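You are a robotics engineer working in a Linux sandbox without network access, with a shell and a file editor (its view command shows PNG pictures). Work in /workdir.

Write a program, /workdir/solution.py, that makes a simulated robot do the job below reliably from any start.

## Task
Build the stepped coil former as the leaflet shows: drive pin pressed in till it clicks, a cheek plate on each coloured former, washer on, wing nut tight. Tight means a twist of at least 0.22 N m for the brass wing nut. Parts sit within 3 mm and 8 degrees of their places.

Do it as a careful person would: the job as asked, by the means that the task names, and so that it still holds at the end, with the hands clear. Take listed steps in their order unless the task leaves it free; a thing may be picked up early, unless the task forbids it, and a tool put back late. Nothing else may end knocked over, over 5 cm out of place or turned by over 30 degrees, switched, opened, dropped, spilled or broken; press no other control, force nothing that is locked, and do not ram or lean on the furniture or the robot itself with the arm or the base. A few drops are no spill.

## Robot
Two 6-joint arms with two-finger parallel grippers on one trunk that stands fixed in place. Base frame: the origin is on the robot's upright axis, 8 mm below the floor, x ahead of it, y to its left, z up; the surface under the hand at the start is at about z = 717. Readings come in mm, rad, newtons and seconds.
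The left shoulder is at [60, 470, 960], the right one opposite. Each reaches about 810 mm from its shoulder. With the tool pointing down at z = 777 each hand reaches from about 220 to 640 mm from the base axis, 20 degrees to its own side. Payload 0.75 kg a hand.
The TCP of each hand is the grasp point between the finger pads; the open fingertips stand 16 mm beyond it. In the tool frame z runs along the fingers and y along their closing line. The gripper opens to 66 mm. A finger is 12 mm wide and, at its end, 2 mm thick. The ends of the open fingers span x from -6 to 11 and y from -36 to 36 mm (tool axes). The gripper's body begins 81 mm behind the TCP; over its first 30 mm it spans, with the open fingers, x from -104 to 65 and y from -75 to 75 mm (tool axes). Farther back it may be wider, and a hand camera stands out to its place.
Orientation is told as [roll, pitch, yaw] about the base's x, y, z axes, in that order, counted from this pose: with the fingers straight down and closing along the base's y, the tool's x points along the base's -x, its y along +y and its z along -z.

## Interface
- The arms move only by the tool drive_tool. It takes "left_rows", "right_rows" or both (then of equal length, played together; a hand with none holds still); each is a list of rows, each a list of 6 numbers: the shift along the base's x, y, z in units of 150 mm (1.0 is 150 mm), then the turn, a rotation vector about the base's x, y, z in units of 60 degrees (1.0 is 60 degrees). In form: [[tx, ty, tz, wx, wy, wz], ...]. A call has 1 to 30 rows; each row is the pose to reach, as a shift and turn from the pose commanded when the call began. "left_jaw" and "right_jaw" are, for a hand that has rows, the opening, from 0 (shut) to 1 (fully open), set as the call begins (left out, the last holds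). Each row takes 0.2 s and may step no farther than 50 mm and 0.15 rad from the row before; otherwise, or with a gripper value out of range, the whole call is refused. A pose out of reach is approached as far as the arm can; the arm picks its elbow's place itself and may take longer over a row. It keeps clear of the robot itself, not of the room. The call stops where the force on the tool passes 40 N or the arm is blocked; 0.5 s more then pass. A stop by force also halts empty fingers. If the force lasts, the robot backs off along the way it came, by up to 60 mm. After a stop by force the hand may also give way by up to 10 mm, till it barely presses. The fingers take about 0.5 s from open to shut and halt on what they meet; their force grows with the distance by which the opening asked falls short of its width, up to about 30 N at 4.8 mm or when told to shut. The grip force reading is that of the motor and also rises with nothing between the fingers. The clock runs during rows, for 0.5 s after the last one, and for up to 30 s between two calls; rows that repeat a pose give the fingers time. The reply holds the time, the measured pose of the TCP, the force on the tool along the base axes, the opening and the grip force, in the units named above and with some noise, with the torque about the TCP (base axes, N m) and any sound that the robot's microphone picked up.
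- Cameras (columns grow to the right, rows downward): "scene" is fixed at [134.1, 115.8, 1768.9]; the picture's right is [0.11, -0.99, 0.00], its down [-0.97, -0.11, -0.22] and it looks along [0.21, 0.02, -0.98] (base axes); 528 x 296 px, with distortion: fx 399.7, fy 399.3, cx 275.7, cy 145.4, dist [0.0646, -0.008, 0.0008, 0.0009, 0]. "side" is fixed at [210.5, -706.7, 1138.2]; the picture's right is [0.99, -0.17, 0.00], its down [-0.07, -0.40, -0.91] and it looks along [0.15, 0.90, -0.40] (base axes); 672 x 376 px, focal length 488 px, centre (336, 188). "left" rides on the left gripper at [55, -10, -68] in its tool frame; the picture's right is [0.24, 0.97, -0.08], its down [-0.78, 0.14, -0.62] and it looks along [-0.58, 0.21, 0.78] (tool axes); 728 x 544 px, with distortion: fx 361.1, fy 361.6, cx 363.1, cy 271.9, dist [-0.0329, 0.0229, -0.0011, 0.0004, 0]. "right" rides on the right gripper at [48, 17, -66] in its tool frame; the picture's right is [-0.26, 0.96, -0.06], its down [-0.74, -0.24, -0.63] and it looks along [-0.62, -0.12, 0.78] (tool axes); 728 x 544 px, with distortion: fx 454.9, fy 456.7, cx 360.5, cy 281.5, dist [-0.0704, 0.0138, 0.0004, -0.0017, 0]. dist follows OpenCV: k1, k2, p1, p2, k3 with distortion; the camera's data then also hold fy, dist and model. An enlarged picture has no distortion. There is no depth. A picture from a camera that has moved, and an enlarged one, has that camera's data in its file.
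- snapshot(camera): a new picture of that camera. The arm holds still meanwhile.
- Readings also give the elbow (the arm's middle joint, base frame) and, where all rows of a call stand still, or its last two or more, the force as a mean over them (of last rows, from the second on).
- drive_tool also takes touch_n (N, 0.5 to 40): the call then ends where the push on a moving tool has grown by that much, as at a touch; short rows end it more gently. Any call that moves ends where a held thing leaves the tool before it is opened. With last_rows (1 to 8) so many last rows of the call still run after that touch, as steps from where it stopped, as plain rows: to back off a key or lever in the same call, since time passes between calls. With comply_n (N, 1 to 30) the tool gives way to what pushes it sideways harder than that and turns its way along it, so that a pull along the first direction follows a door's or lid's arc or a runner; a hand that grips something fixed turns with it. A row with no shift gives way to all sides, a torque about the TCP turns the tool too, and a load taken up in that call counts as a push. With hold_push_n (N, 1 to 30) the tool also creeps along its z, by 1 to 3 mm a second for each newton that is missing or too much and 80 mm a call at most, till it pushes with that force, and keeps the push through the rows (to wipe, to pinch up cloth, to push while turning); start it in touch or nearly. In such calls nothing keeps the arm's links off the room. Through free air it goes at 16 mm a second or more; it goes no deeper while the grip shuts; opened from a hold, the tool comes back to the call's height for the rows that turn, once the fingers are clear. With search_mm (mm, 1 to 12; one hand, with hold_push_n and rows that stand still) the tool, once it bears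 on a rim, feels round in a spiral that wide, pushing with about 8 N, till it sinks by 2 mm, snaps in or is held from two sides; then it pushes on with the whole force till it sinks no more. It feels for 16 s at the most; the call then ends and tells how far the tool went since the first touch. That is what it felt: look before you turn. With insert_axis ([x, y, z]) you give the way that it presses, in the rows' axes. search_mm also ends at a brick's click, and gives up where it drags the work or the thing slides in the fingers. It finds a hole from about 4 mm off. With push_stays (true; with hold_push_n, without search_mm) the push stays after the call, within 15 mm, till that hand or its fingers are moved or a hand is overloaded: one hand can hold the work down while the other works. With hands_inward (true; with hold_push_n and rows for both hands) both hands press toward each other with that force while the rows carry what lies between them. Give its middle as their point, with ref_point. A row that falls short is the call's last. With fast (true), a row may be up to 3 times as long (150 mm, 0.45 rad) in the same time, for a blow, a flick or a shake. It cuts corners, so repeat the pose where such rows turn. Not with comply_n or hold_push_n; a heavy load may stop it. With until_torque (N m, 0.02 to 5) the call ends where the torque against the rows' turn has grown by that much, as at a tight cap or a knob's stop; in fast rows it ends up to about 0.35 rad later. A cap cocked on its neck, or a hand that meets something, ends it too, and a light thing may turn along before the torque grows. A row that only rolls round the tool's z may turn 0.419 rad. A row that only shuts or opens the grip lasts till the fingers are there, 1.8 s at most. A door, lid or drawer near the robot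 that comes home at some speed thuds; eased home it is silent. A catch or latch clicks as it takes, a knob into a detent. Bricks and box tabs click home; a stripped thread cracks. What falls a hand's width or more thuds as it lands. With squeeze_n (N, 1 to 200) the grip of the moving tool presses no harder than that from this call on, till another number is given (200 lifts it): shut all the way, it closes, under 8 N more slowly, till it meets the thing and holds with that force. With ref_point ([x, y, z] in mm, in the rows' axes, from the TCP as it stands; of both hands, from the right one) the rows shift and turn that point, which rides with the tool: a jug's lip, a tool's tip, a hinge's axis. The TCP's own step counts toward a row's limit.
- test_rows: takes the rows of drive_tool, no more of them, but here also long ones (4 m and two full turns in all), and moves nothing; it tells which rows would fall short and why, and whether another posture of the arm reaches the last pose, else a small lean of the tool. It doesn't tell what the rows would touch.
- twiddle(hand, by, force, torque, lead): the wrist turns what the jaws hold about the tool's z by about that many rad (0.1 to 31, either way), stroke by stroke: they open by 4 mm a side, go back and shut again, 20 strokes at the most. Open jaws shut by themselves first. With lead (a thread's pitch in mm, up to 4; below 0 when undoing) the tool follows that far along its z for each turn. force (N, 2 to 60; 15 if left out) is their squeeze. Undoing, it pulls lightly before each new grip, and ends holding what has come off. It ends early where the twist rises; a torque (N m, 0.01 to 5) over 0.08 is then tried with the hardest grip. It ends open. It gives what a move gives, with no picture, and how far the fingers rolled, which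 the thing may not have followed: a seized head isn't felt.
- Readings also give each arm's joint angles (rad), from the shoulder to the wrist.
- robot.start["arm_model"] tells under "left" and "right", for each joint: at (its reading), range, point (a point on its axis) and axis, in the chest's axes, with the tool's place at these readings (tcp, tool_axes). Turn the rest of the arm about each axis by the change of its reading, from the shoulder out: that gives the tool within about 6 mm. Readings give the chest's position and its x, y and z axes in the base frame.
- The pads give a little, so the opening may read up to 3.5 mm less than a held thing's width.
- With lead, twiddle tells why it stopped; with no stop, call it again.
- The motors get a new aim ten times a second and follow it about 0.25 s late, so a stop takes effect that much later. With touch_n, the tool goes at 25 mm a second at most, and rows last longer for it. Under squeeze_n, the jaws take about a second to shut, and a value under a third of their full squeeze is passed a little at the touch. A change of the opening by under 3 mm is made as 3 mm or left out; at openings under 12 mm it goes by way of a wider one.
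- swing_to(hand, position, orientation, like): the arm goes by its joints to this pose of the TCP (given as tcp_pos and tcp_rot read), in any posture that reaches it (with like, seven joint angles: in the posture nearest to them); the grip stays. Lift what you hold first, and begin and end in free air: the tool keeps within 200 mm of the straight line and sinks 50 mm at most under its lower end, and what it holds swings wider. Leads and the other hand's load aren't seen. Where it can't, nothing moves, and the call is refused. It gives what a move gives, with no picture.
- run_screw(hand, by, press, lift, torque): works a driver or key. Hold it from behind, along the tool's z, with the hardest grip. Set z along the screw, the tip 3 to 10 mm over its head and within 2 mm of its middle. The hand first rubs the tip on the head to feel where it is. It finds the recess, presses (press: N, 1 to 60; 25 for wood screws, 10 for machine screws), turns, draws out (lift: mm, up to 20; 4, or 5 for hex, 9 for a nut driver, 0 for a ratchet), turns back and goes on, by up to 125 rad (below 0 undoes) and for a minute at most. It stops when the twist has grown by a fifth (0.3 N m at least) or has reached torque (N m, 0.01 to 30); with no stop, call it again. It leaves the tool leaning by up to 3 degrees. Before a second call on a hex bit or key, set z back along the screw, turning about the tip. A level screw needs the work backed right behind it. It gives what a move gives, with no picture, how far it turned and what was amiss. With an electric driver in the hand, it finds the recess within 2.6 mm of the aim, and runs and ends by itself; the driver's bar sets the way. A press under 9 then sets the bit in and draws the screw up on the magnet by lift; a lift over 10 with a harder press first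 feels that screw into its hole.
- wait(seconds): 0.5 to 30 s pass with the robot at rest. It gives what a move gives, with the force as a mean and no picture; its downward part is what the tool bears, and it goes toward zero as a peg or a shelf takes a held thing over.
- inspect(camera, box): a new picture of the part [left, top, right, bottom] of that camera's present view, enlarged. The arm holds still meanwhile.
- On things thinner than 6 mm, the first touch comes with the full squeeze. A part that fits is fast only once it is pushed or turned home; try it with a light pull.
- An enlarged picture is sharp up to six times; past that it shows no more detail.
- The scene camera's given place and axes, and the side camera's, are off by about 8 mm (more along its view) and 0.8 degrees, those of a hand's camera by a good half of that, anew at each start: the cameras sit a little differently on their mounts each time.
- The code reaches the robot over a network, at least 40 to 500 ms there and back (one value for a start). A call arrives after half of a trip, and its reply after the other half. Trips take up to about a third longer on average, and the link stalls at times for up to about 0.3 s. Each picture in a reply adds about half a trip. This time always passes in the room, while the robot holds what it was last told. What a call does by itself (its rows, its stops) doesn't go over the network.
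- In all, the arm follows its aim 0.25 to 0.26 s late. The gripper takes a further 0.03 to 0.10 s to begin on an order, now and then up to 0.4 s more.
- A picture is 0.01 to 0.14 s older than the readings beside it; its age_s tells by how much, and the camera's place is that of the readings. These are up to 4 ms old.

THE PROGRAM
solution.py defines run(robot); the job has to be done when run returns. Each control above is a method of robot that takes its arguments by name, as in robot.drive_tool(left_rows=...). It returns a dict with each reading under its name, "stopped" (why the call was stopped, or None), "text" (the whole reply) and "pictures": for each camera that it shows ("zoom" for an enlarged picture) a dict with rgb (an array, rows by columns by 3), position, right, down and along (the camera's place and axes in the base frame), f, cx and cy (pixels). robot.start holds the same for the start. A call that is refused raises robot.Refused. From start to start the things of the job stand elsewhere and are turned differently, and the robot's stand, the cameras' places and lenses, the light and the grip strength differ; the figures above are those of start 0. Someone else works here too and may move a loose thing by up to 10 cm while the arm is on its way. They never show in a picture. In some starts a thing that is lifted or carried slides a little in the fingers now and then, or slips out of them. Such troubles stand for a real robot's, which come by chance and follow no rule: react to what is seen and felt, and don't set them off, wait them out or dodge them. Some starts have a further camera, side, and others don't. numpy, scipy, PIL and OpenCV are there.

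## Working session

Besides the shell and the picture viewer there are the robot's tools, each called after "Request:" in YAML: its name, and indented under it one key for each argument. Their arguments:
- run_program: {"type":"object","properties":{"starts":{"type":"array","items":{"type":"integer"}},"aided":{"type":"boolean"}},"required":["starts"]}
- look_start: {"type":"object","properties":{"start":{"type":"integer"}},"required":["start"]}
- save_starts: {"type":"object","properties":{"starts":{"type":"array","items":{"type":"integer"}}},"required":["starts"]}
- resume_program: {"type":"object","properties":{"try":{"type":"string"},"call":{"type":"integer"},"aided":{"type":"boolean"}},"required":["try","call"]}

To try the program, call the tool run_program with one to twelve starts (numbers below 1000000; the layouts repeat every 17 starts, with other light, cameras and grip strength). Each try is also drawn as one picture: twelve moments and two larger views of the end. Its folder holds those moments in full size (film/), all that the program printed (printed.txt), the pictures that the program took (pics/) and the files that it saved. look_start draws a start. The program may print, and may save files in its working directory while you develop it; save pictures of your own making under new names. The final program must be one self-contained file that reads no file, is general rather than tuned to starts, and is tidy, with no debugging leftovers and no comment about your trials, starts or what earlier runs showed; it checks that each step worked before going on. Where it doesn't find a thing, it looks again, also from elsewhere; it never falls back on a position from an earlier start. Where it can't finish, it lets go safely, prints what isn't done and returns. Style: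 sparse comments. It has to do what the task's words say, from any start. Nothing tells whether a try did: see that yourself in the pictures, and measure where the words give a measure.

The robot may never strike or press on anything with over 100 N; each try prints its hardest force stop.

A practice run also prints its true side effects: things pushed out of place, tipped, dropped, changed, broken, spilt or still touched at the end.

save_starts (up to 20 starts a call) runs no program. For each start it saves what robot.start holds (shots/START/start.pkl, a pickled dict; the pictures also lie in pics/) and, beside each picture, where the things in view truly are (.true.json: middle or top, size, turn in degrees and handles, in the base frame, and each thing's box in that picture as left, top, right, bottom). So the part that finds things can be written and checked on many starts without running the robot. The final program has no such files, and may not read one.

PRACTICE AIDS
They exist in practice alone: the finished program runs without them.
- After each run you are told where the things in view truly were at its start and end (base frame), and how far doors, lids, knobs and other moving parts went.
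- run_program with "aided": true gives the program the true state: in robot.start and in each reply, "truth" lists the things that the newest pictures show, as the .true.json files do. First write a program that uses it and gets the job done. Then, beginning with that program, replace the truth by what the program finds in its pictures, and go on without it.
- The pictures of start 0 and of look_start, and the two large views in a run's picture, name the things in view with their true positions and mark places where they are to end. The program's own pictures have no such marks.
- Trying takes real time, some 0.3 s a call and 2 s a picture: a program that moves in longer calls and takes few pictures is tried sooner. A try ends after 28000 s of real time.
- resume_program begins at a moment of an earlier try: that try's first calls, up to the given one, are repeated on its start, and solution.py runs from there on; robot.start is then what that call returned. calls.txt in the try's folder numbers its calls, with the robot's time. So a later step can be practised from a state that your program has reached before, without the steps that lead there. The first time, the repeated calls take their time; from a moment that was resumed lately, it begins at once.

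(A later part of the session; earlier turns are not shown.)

View /workdir/v/s199.png

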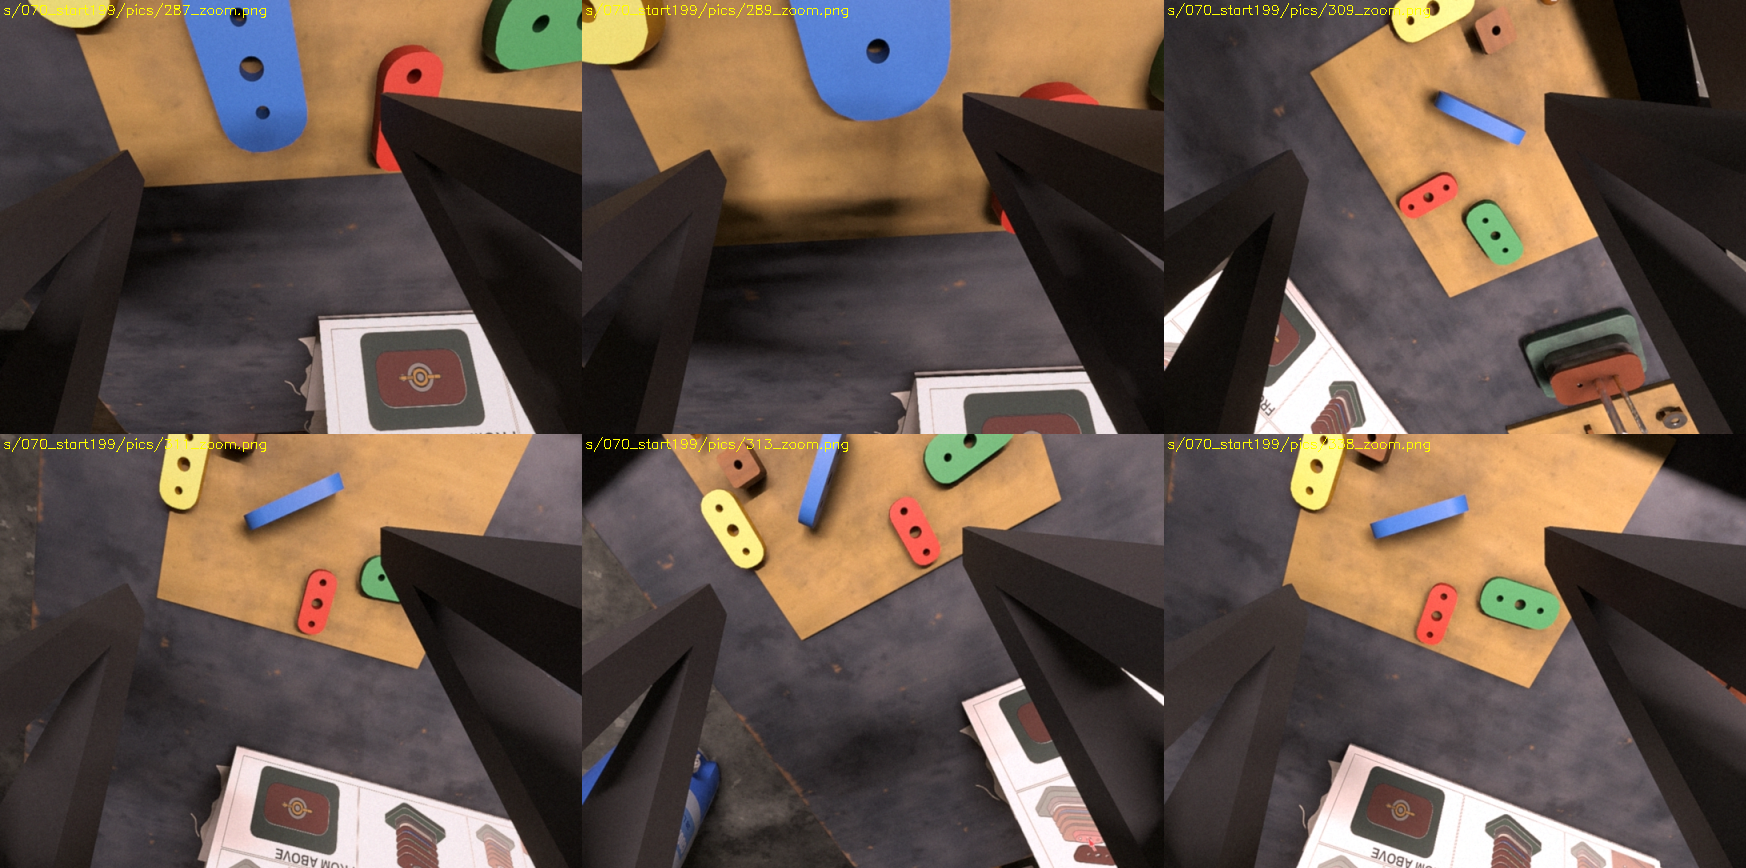

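View /workdir/v/s201.png

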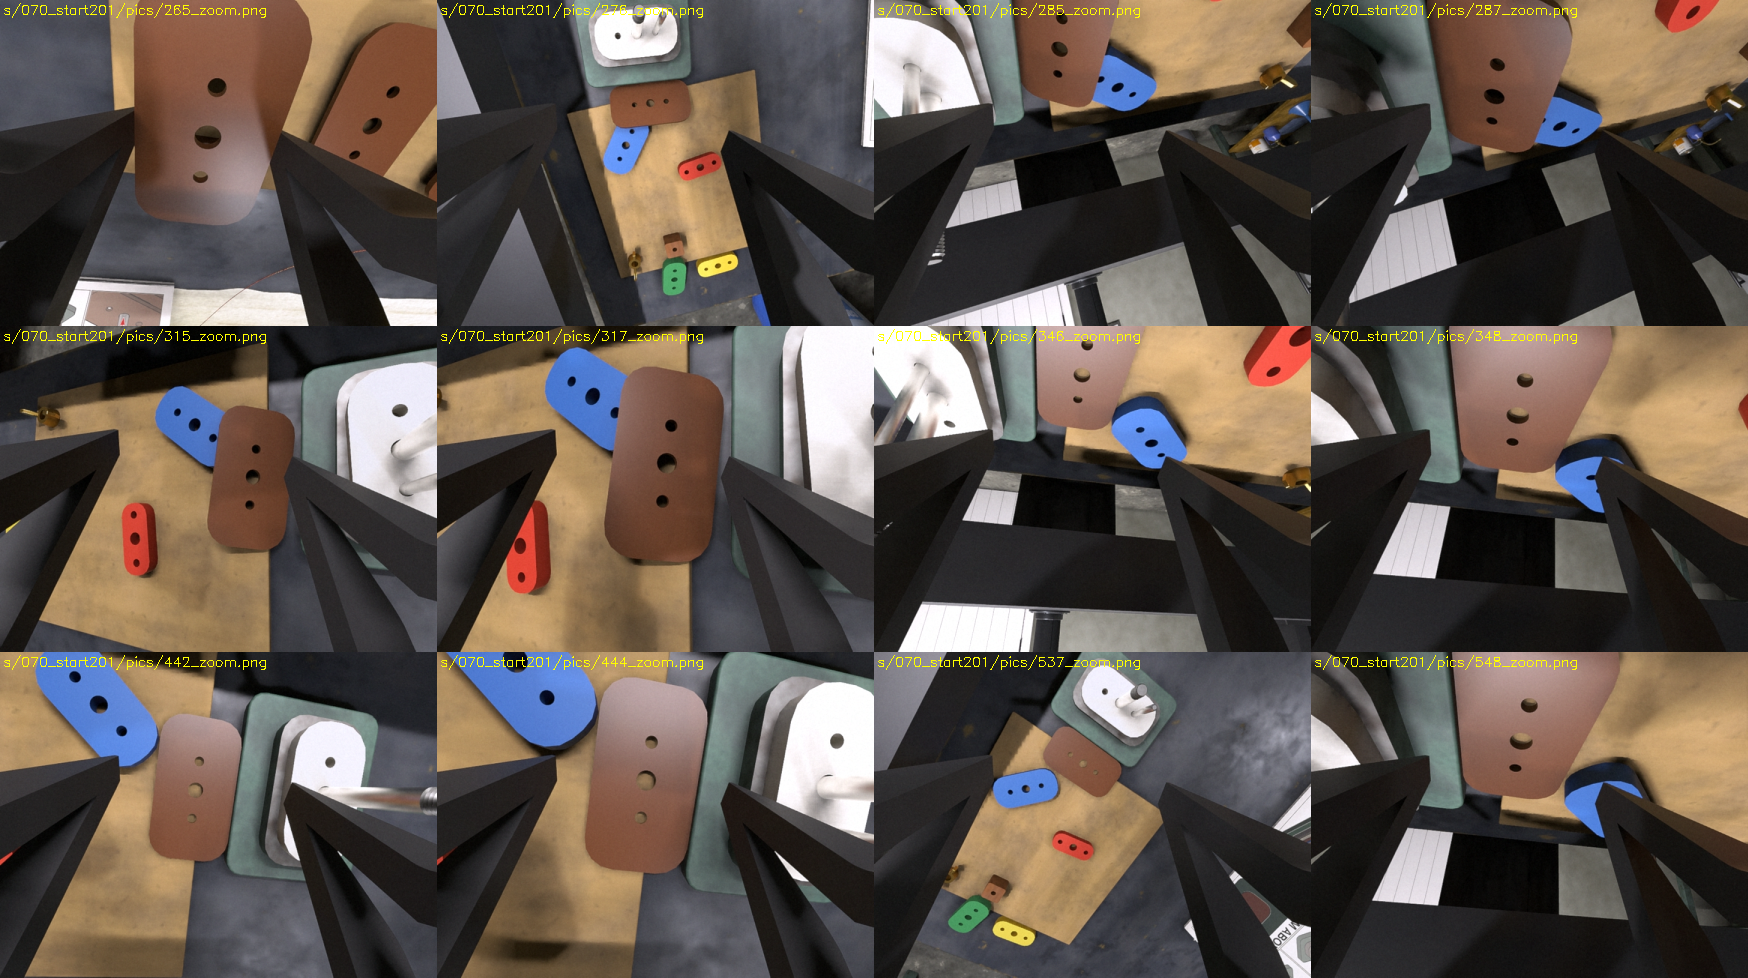

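```bash
cd /workdir && wc -l src/*.py && cat src/p1.py src/p2.py
```

```text
  245 src/p1.py
  216 src/p2.py
  317 src/p3.py
  357 src/p4.py
  297 src/p5.py
  534 src/p6.py
 1966 total
"""Builds the stepped coil former: drive pin, formers and cheek plates, washer, wing nut.

Lengths are in mm and poses are 4x4 matrices. Things are located by fitting their edges in the
hand cameras' pictures; the same fits calibrate the arms, whose readings are some degrees off.
"""
from collections import Counter, namedtuple
from contextlib import suppress
from copy import copy
from functools import lru_cache
from itertools import product

import cv2
import numpy as np
from numpy.linalg import inv, norm
from scipy.spatial.transform import Rotation

PI = np.pi
UP = np.array([0.0, 0.0, 1.0])
DOWNWARD = np.diag([-1.0, 1.0, -1.0, 1.0])
OPEN = 66.0
TIP = 16.1
PAD_X = 3.2
BODY_FRONT = 175.0

# Nominal length, width, corner radius and height; all things share one measured scale.
SIZES = {
    'white': (88, 46, 19.3, 12), 'blue': (81, 41, 17.2, 12), 'green': (74, 36, 15.1, 12),
    'yellow': (67, 31, 13.0, 12), 'red': (60, 26, 10.9, 12), 'cheek': (100, 56, 16, 4),
    'washer': (30, 30, 15, 3), 'nut': (50, 21, 10, 12), 'pin': (6, 6, 3, 94),
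    'block': (26, 26, 3, 22), 'mandrel': (130, 100, 12, 30), 'lying nut': (22, 50, 5, 7),
    'lying pin': (94, 6, 2, 3.5),
}
FORMERS = ('white', 'blue', 'green', 'yellow', 'red')
HUES = {'red': 0, 'yellow': 48, 'green': 130, 'blue': 220}
NAMES = {**{kind: kind + ' former' for kind in FORMERS}, 'cheek': 'cheek plate', 'washer': 'washer',
         'nut': 'wing nut', 'pin': 'drive pin', 'mandrel': 'mandrel'}
WING = ((8.9, 1.1), (16.1, 10.2), (22.2, 10.2), (24.7, 2.9), (20.4, -4.6), (11, -9.9))
PIN_X, PIN_TOP, POST_TOP = 20.0, 80.0, 95.7


# ---------------------------------------------------------------- poses

def unit(v):
    v = np.asarray(v, float)
    return v / (norm(v, axis=-1, keepdims=True) + 1e-12)


def shift(x=0.0, y=0.0, z=0.0):
    T = np.eye(4)
    T[:3, 3] = x, y, z
    return T


def turn(x=0.0, y=0.0, z=0.0):
    T = np.eye(4)
    T[:3, :3] = cv2.Rodrigues(np.array([x, y, z], float))[0]
    return T


def exp6(d):
    return shift(*d[:3]) @ turn(*d[3:])


def log6(T):
    return np.r_[T[:3, 3], Rotation.from_matrix(T[:3, :3]).as_rotvec()]


def at(T):
    return T[:3, 3].copy()


def carry(T, points):
    return np.asarray(points, float) @ T[:3, :3].T + T[:3, 3]


def gap6(A, B):
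    """Shift and turn from pose B to pose A, along the base axes."""
    return np.r_[at(A) - at(B), log6(A @ inv(B))[3:]]


def heading(T):
    return np.arctan2(T[1, 0], T[0, 0])


def lean(T):
    return np.arccos(min(abs(T[2, 2]), 1.0))


def level(T):
    return shift(*at(T)) @ turn(z=heading(T))


def wrap(angle, period=2 * PI):
    return (angle + period / 2) % period - period / 2


def apart(A, B):
    return norm(A[:2, 3] - B[:2, 3])


def facing_like(T, other):
    return T if abs(wrap(heading(T) - heading(other))) < PI / 2 else T @ turn(z=PI)


# ---------------------------------------------------------------- shapes

# A row of lines: point, tangent, wall, tube radius. A lower edge's wall is the outward normal of
# the side above it times its height. A row of solids: x, length, width, corner, bottom, top.
Shape = namedtuple('Shape', 'lines solids')


def edges(points, tangents, wall=(0, 0, 0), tube=0.0):
    columns = (points, tangents, wall, [tube])
    return np.hstack([np.broadcast_to(c, (len(points), np.shape(c)[-1])) for c in columns])


def line(p, q, n, **more):
    p, q = np.array(p, float), np.array(q, float)
    return edges(p + np.outer((np.arange(n) + 0.5) / n, q - p), unit(q - p), **more)


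def ring(r, z, x=0.0, n=24, wall=0.0):
    a = (np.arange(n) + 0.5) * 2 * PI / n
    out = np.c_[np.cos(a), np.sin(a), 0 * a]
    return edges(r * out + [x, 0, z], np.cross(UP, out), wall * out)


def rod(r, bottom, top, x=0.0, n=12):
    return np.vstack([line((x, 0, bottom), (x, 0, top), n, tube=t) for t in (r, -r)])


def outline(length, width, r, z, wall=0.0):
    corners = []
    for k, (sx, sy) in enumerate([(1, 1), (-1, 1), (-1, -1), (1, -1)]):
        a = (k + np.arange(5) / 4) * PI / 2
        x, y = sx * (length / 2 - r) + r * np.cos(a), sy * (width / 2 - r) + r * np.sin(a)
        corners += list(np.c_[x, y, 0 * a + z])
    return np.vstack([line(p, q, int(np.clip(norm(q - p) / 3.5, 2, 14)), wall=wall * np.cross(unit(q - p), UP))
                      for p, q in zip(corners, corners[1:] + corners[:1])])


def plate(kind, z=0.0):
    length, width, r, height = SIZES[kind]
    if kind == 'washer':
        lines = [ring(r, z, n=48), ring(r, z - height, wall=height), ring(5.5, z, n=32)]
    else:
        lines = [outline(length, width, r, z), outline(length, width, r, z - height, height)[::2],
                 ring(5.3, z), ring(3.3, z, PIN_X, 16), ring(3.3, z, -PIN_X, 16)]
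    return lines, [(0, length, width, r, z - height, z)]


def wing_nut():
    lines = [ring(9, 0, n=40), ring(5.3, 0, n=32), ring(10.55, -12, n=32, wall=24)]
    for sx, sy in product((1, -1), repeat=2):
        rim = np.array([(x * sx, 1.6 * sy, z) for x, z in WING])
        lines += [line(rim[0], rim[1], 8), line(rim[1], rim[2], 6)]
        lines += [line(p, q, 5, wall=(0, 10 * sy, 0)) for p, q in zip(rim[2:], rim[3:])]
    return lines, [(0, 18, 18, 9, -12, 0)]


# The nut's frame about the point between its wing tips, halfway between the two ways in which it lies.
ON_SIDE = turn(z=PI / 2) @ turn(1.93) @ shift(z=-2.9)


def lying_nut():
    lines = []
    for r, z, facing in ((9, 0, 10), (10.55, -12, -10)):
        face = np.vstack([ring(r, z, n=32)[18:30], ring(5.3, z, n=12)])
        face[:, 8] = facing
        lines += [ring(r, z, n=32)[2:14], face]
    for side in (1, -1):
        rim = np.array([(x * side, 1.6, z) for x, z in WING])
        lines += [line(p, q, 7) for p, q in zip(rim, rim[1:])]
    points, tangents, walls = np.split(np.vstack(lines)[:, :9], 3, 1) @ ON_SIDE[:3, :3].T
    return [edges(points + at(ON_SIDE), tangents, walls)], []


def mandrel(stack):
    lines = [outline(100, 58, 16, 0), outline(100, 58, 16, -14, 14)[::2], outline(129, 99, 11.6, -15.5)[::2],
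             ring(3.93, POST_TOP, n=32)]
    solids = [(0, 100, 58, 16, -14, 0), (0, 10, 10, 5, 0, POST_TOP)]
    z = 0
    for kind in stack[1:]:
        z += SIZES[kind][3]
        more = plate(kind, z)
        lines, solids = lines + more[0], solids + more[1]
    lines.append(rod(5, z + 3, POST_TOP - 2))
    if stack:
        solids.append((PIN_X, 6, 6, 3, 0, PIN_TOP))
    else:
        lines.append(ring(3.05, 0, x=PIN_X))
    return lines, solids


@lru_cache(maxsize=None)
def shape(kind, scale, stack=()):
    """The edges of a thing, about the middle of its top face (of the mandrel: of its foot's)."""
    if kind == 'mandrel':
        lines, solids = mandrel(stack)
    elif kind == 'nut':
        lines, solids = wing_nut()
    elif kind == 'lying nut':
        lines, solids = lying_nut()
    elif kind == 'block':
        lines, solids = [outline(26, 26, 3, 0), ring(3.2, 0)], [(0, 26, 26, 3, -22, 0)]
    elif kind in ('pin', 'held pin'):
        tip = [ring(3, -93, n=56, wall=94)] if kind == 'held pin' else []
        lines, solids = [rod(3, -92, -2, n=30), ring(1.9, 0, n=20), *tip], [(0, 6, 6, 3, -94, 0)]
    elif kind == 'lying pin':
        sides = [line((-45, 0, 0), (45, 0, 0), 24, tube=r) for r in (3, -3)]
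        lines, solids = sides + [line((x, -2, 0), (x, 2, 0), 6) for x in (47, -47)], []
    else:
        lines, solids = plate(kind)
    return Shape(np.vstack(lines) * np.r_[[scale] * 3, [1] * 6, scale], np.array(solids) * scale)


def finger_corners(opening, side, height):
    inner, outer = opening / 2 + 0.094 * height, opening / 2 + 1.68 + 0.435 * height
    back, front = -1.6 - 0.347 * height, 8.44 + 0.202 * height
    return np.array([(x, side * y, TIP - height) for x in (back, front) for y in (inner, outer)])


def fingers(opening):
    lines = []
    for side in (1, -1):
        tip, low, high = (finger_corners(opening, side, h) for h in (0, 22, 30))
        lines += [line(tip[0], tip[2], 8), line(tip[0], high[0], 16), line(tip[3], low[3], 16)]
    return Shape(np.vstack(lines), [])


def outside(points, length, width, r):
    """Distance of points from a rounded rectangle, negative within it."""
    d = np.abs(points[..., :2]) - [length / 2 - r, width / 2 - r]
    return norm(np.maximum(d, 0), axis=-1) + np.minimum(d.max(-1), 0) - r


def hidden(points, eye, solids):
    out = np.zeros(len(points), bool)
    slope = (eye - points) / np.maximum(eye[2] - points[:, 2:], 1)
    for x, length, width, r, bottom, top in solids:
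        under = points[:, 2] < top - 0.5
        rise = np.linspace(np.maximum(bottom - points[under, 2], 0.4), top - points[under, 2], 12)
        ray = points[under] + rise[..., None] * slope[under] - [x, 0, 0]
        out[under] |= outside(ray, length, width, r).min(0) < -0.45
    return out


# ---------------------------------------------------------------- pictures

Fit = namedtuple('Fit', 'pose quality shown info form', defaults=[None])
FREE = (30, 30, 30, 0.2, 0.2, 0.2)
FLAT = (3, 3, 3, 0.002, 0.002, 0.2)


class Picture:
    """An undistorted picture; cam is the best known pose of its camera."""

    def __init__(self, data):
        self.rgb = np.ascontiguousarray(data['rgb'], np.float32)
        self.light = cv2.GaussianBlur((self.rgb / 255) ** 2.2, (0, 0), 0.8)
        self.f, self.centre = data['f'], np.array([data['cx'], data['cy']]) - 0.5
        self.cam = shift(*data['position'])
        self.cam[:3, :3] = Rotation.from_matrix(np.c_[data['right'], data['down'], data['along']]).as_matrix()
        self.clear = np.pad(np.ones(np.array(self.rgb.shape[:2]) - 6, np.uint8), 3)
        self.arm = self.q = None

    def pixels(self, points):
        """Where points, given in the camera's frame, are shown."""
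        return self.f * points[..., :2] / np.maximum(points[..., 2:], 1.0) + self.centre

    def sample(self, uv, image=None):
        uv = np.clip(uv, -9999, 9999).astype(np.float32)
        return cv2.remap(self.light if image is None else image, uv, None, cv2.INTER_LINEAR,
                         borderMode=cv2.BORDER_REPLICATE)

    def shows(self, uv):
        k = np.clip(np.round(uv), 0, np.array(self.clear.shape[::-1]) - 1).astype(int)
        return self.clear[k[..., 1], k[..., 0]] > 0

    def cover(self, points):
        """Marks what the convex hull of these points, in the camera's frame, hides."""
        uv = self.pixels(points[points[:, 2] > 8])
        if len(uv) > 2:
            hull = cv2.convexHull(np.round(uv).astype(np.int32))
            cv2.fillConvexPoly(self.clear, hull, 0)
            cv2.polylines(self.clear, [hull], True, 0, int(self.f / 40))


def project(pic, lines, T):
    """Points, pixels and picture normals of edges at the pose T in the camera's frame."""
    points, tangents = carry(T, lines[:, :3]), lines[:, 3:6] @ T[:3, :3].T
    points = points + lines[:, 9:] * unit(np.cross(tangents, points))
    uv = pic.pixels(points)
    along = unit(pic.pixels(points + 0.1 * tangents) - uv)
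    return points, uv, np.c_[along[:, 1], -along[:, 0]]


def visible(pic, model, T):
    """The edges that the picture can show, and their share of those that face the camera."""
    points, uv, _ = project(pic, model.lines, T)
    eye, own, walls = at(inv(T)), carry(inv(T), points), model.lines[:, 6:9]
    facing = (np.sum(walls * unit(eye - own), 1) * pic.f > 5 * points[:, 2]) | ~walls.any(1)
    facing &= ~hidden(own, eye, model.solids)
    shown = facing & pic.shows(uv) & (points[:, 2] > 15)
    return model.lines[shown], shown.sum() / max(facing.sum(), 1)


def edge_peaks(pic, uv, normals, reach):
    """Offsets of the three strongest edges across each point, and how far each is trusted."""
    steps = np.arange(-reach - 2, reach + 2.1)
    along = np.c_[-normals[:, 1], normals[:, 0]][:, None]
    across = uv[:, None] + steps[None, :, None] * normals[:, None]
    strips = [pic.sample(across + k * along) for k in (-3, -1.5, 0, 1.5, 3)]
    profile = np.mean(strips, 0)
    slope = norm(profile[:, 2:] - profile[:, :-2], axis=2) / 2
    slope -= 0.08 * norm(strips[4] + strips[3] - strips[1] - strips[0], axis=2)[:, 1:-1]
    a, b, c = slope[:, :-2], slope[:, 1:-1], slope[:, 2:]
    gain = 116 * (profile[:, 2:-2].mean(2) + 0.004) ** -0.55
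    power = np.where((b >= a) & (b > c) & pic.shows(across[:, 2:-2]), b * gain, 0)
    offset = steps[2:-2] + np.clip(0.5 * (a - c) / np.minimum(a - 2 * b + c, -1e-9), -0.5, 0.5)
    best = np.argsort(-power, 1)[:, :3]
    offset, power = np.take_along_axis(offset, best, 1), np.take_along_axis(power, best, 1)
    return offset, np.clip((power - 1.5) / 3, 0, 1) * (0.3 + 0.7 * power / (np.abs(power[:, :1]) + 1e-6))


def fit(pics, model, guess, slack=FREE, reach=4.0):
    """Moves a shape onto the edges within reach; slack tells how far each of its axes may stray."""
    T, prior = guess.copy(), np.diag(np.array(slack, float) ** -2)
    for span in (reach, reach / 2, reach / 4, 0):
        targets, shown = [], 0
        for pic in pics:
            view = inv(pic.cam)
            lines, share = visible(pic, model, view @ T)
            if len(lines) > 8:
                points, uv, normals = project(pic, lines, view @ T)
                pixels = int(np.clip(span * pic.f / points[:, 2].mean(), 3, 60))
                targets.append((pic, view, lines, uv, normals, pixels, *edge_peaks(pic, uv, normals, pixels)))
                shown = max(shown, share)
        if not targets:
            return Fit(T, 0.0, 0.0, prior)
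        for narrow in (2, 3, 4, 6):
            info, pull, hits = np.zeros((6, 6)), np.zeros(6), []
            for pic, view, lines, uv0, normals, pixels, offset, trust in targets:
                C, sigma = view @ T, max(pixels / narrow, 0.7)
                points, uv, _ = project(pic, lines, C)
                miss = offset - np.sum((uv - uv0) * normals, 1)[:, None]
                weight = trust / (1 + (miss / sigma) ** 2) ** 2
                pick = np.arange(len(miss)), np.argmax(weight, 1)
                miss, weight = miss[pick], weight[pick]
                g = np.c_[normals, -np.sum(normals * points[:, :2], 1) / points[:, 2]] * pic.f / points[:, 2:]
                J = np.c_[g @ C[:3, :3], np.cross(points - at(C), g) @ C[:3, :3]]
                info += J.T @ (J * weight[:, None]) / sigma ** 2
                pull += J.T @ (weight * miss) / sigma ** 2
                hits.append((np.abs(miss) < 1.2) & (weight > 0.01))
            T = T @ exp6(np.linalg.solve(info + prior, pull - prior @ log6(inv(guess) @ T)))
    return Fit(T, np.concatenate(hits).mean(), shown, info)


def edge_maps(pic, xs, ys, z):
    """The picture laid on a level plane, as edge strengths in 12 directions."""
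    points = carry(inv(pic.cam), np.stack([*np.meshgrid(xs, ys), np.full((len(ys), len(xs)), z)], -1))
    uv = pic.pixels(points)
    blur = 0.35 * pic.f * (xs[1] - xs[0]) / max(pic.cam[2, 3] - z, 50)
    image = pic.sample(uv, cv2.GaussianBlur(pic.rgb, (0, 0), max(blur, 0.6)))
    valid = cv2.erode((pic.shows(uv) & (points[..., 2] > 20)).astype(np.uint8), np.ones((3, 3)))
    gx, gy = cv2.Sobel(image, -1, 1, 0) / 8, cv2.Sobel(image, -1, 0, 1) / 8
    xx, yy, xy = (gx * gx).sum(2), (gy * gy).sum(2), (gx * gy).sum(2)
    power, maps = valid * (xx + yy) / (xx + yy + 50), []
    for angle in np.arange(12) * PI / 6:
        match = 0.5 + 0.5 * ((xx - yy) * float(np.cos(angle)) + 2 * xy * float(np.sin(angle))) / (xx + yy + 1e-3)
        spread = cv2.dilate(power * np.square(match * match), np.ones((2, 2)))
        maps.append(cv2.GaussianBlur(spread, (0, 0), 0.7))
    return maps


def scan(pic, models, middle, half, step=2.0, count=3, period=PI):
    """For each shape, the level poses about middle at which its top edges fit the picture best."""
    pad = int(max(norm(m.lines[:, :2], axis=1).max() for m in models) / step) + 3
    n = int(half / step)
    grid = np.arange(-n - pad, n + pad + 1) * step
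    xs, ys, size = grid + middle[0], grid + middle[1], 2 * n + 1
    maps, results = {}, []
    for model in models:
        lines = model.lines
        upper = (np.abs(lines[:, 5]) < 0.9) & ~lines[:, 6:9].any(1)
        lines = lines[upper & ~hidden(lines[:, :3], 1e5 * UP, model.solids)][::2]
        heights = 3 * np.round(lines[:, 2] / 3)
        for z in set(heights) - set(maps):
            maps[z] = edge_maps(pic, xs, ys, middle[2] + z)
        turns = max(int(period * norm(lines[:, :2], axis=1).max() / (1.8 * step)), 1)
        best, best_yaw = np.zeros((2, size, size), np.float32)
        for yaw in np.arange(turns) * period / turns:
            cells = np.round(carry(turn(z=yaw), lines[:, :3])[:, :2] / step + 0.5).astype(int) + pad
            ways = np.round((np.arctan2(lines[:, 4], lines[:, 3]) + yaw) * 12 / PI + 6).astype(int) % 12
            score = np.zeros((size, size), np.float32)
            for (x, y), way, z in zip(cells, ways, heights):
                score += maps[z][way][y:y + size, x:x + size]
            best_yaw[score > best] = yaw
            np.maximum(best, score, out=best)
        found = []
        for _ in range(count):
            y, x = np.unravel_index(np.argmax(best), best.shape)
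            if best[y, x] > 0.25 * len(lines):
                found.append(shift(xs[x + pad], ys[y + pad], middle[2]) @ turn(z=best_yaw[y, x]))
            cv2.circle(best, (int(x), int(y)), int(14 / step), 0, -1)
        results.append(found)
    return results


def scan_upright(pics, radius, length, middle, half, count=6):
    """Poses about middle, the height of its top, at which the pictures agree on a standing rod."""
    grid = np.arange(-half, half + 0.1, 1.0)
    xs, ys = np.meshgrid(grid + middle[0], grid + middle[1])
    votes, voters = np.zeros((2, *xs.shape), np.float32)
    for pic in pics:
        view = inv(pic.cam)
        rows, columns = np.indices(pic.clear.shape)
        upright = unit(pic.f * view[:2, 2] - (np.dstack([columns, rows]) - pic.centre) * view[2, 2])
        across = np.float32(upright[..., ::-1] * [1, -1])
        soft = cv2.GaussianBlur(pic.rgb, (0, 0), 0.9)
        gx, gy = cv2.Sobel(soft, -1, 1, 0) / 8, cv2.Sobel(soft, -1, 0, 1) / 8
        power = np.sum((gx * across[..., :1] + gy * across[..., 1:]) ** 2, 2)
        other = np.sum(gx * gx + gy * gy, 2) - power
        strength = cv2.dilate(power / (power + 12 * other + 12), np.ones((3, 3)))
        for z in middle[2] - np.linspace(0.05, 0.95, 10) * length:
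            points = carry(view, np.dstack([xs, ys, np.full_like(xs, z)]))
            uv = pic.pixels(points)
            side = pic.sample(uv, across) * radius * pic.f / np.maximum(points[..., 2:], 20)
            shown = pic.shows(uv) & (points[..., 2] > 20)
            votes += shown * np.sqrt(pic.sample(uv + side, strength) * pic.sample(uv - side, strength))
            voters += shown
    score, found = votes / (voters + 8), []
    for _ in range(count):
        y, x = np.unravel_index(np.argmax(score), score.shape)
        found.append(shift(xs[y, x], ys[y, x], middle[2]))
        cv2.circle(score, (int(x), int(y)), 10, 0, -1)
    return found


def gleam(pics, start, end, radius):
    """How much a stretch looks like a bare rod: a grey streak between darker rims, and none past its ends."""
    parts, score, count = np.linspace(-0.2, 1.2, 57), 0, 0
    own = np.abs(parts - 0.5) < 0.5
    for pic in pics:
        points = carry(inv(pic.cam), start + np.outer(parts, end - start))
        across = radius * unit(np.cross(points[-1] - points[0], points))
        uv = pic.pixels(points + np.linspace(-1, 1, 11)[:, None, None] * across)
        rgb, shown = pic.sample(uv, pic.rgb), pic.shows(uv).all(0)
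        light = rgb.mean(2)
        middle = np.where(rgb.min(2) > 0.7 * rgb.max(2), light, 0)[2:-2].max(0)
        streak = shown & (middle > 1.25 * np.maximum(light[:3].min(0), light[-3:].min(0)) + 8)
        score, count = score + streak[own].sum() - streak[~own].sum(), count + shown[own].sum()
    return score / max(count, 70)


def scan_lying(pic, radius, length, middle, half, count=4):
    """Level poses about middle that lie along thin bright streaks."""
    streaks, size = copy(pic), int(2 * radius * pic.f / norm(at(pic.cam) - middle)) + 1
    streaks.rgb = np.dstack([cv2.morphologyEx(pic.rgb.min(2), cv2.MORPH_TOPHAT, np.ones((size, size)))] * 3)
    sides = Shape(np.vstack([line((-length / 2, y, 0), (length / 2, y, 0), 32) for y in (-1.5, 1.5)]), [])
    return scan(streaks, [sides], middle, half, 1.25, count)[0]
```

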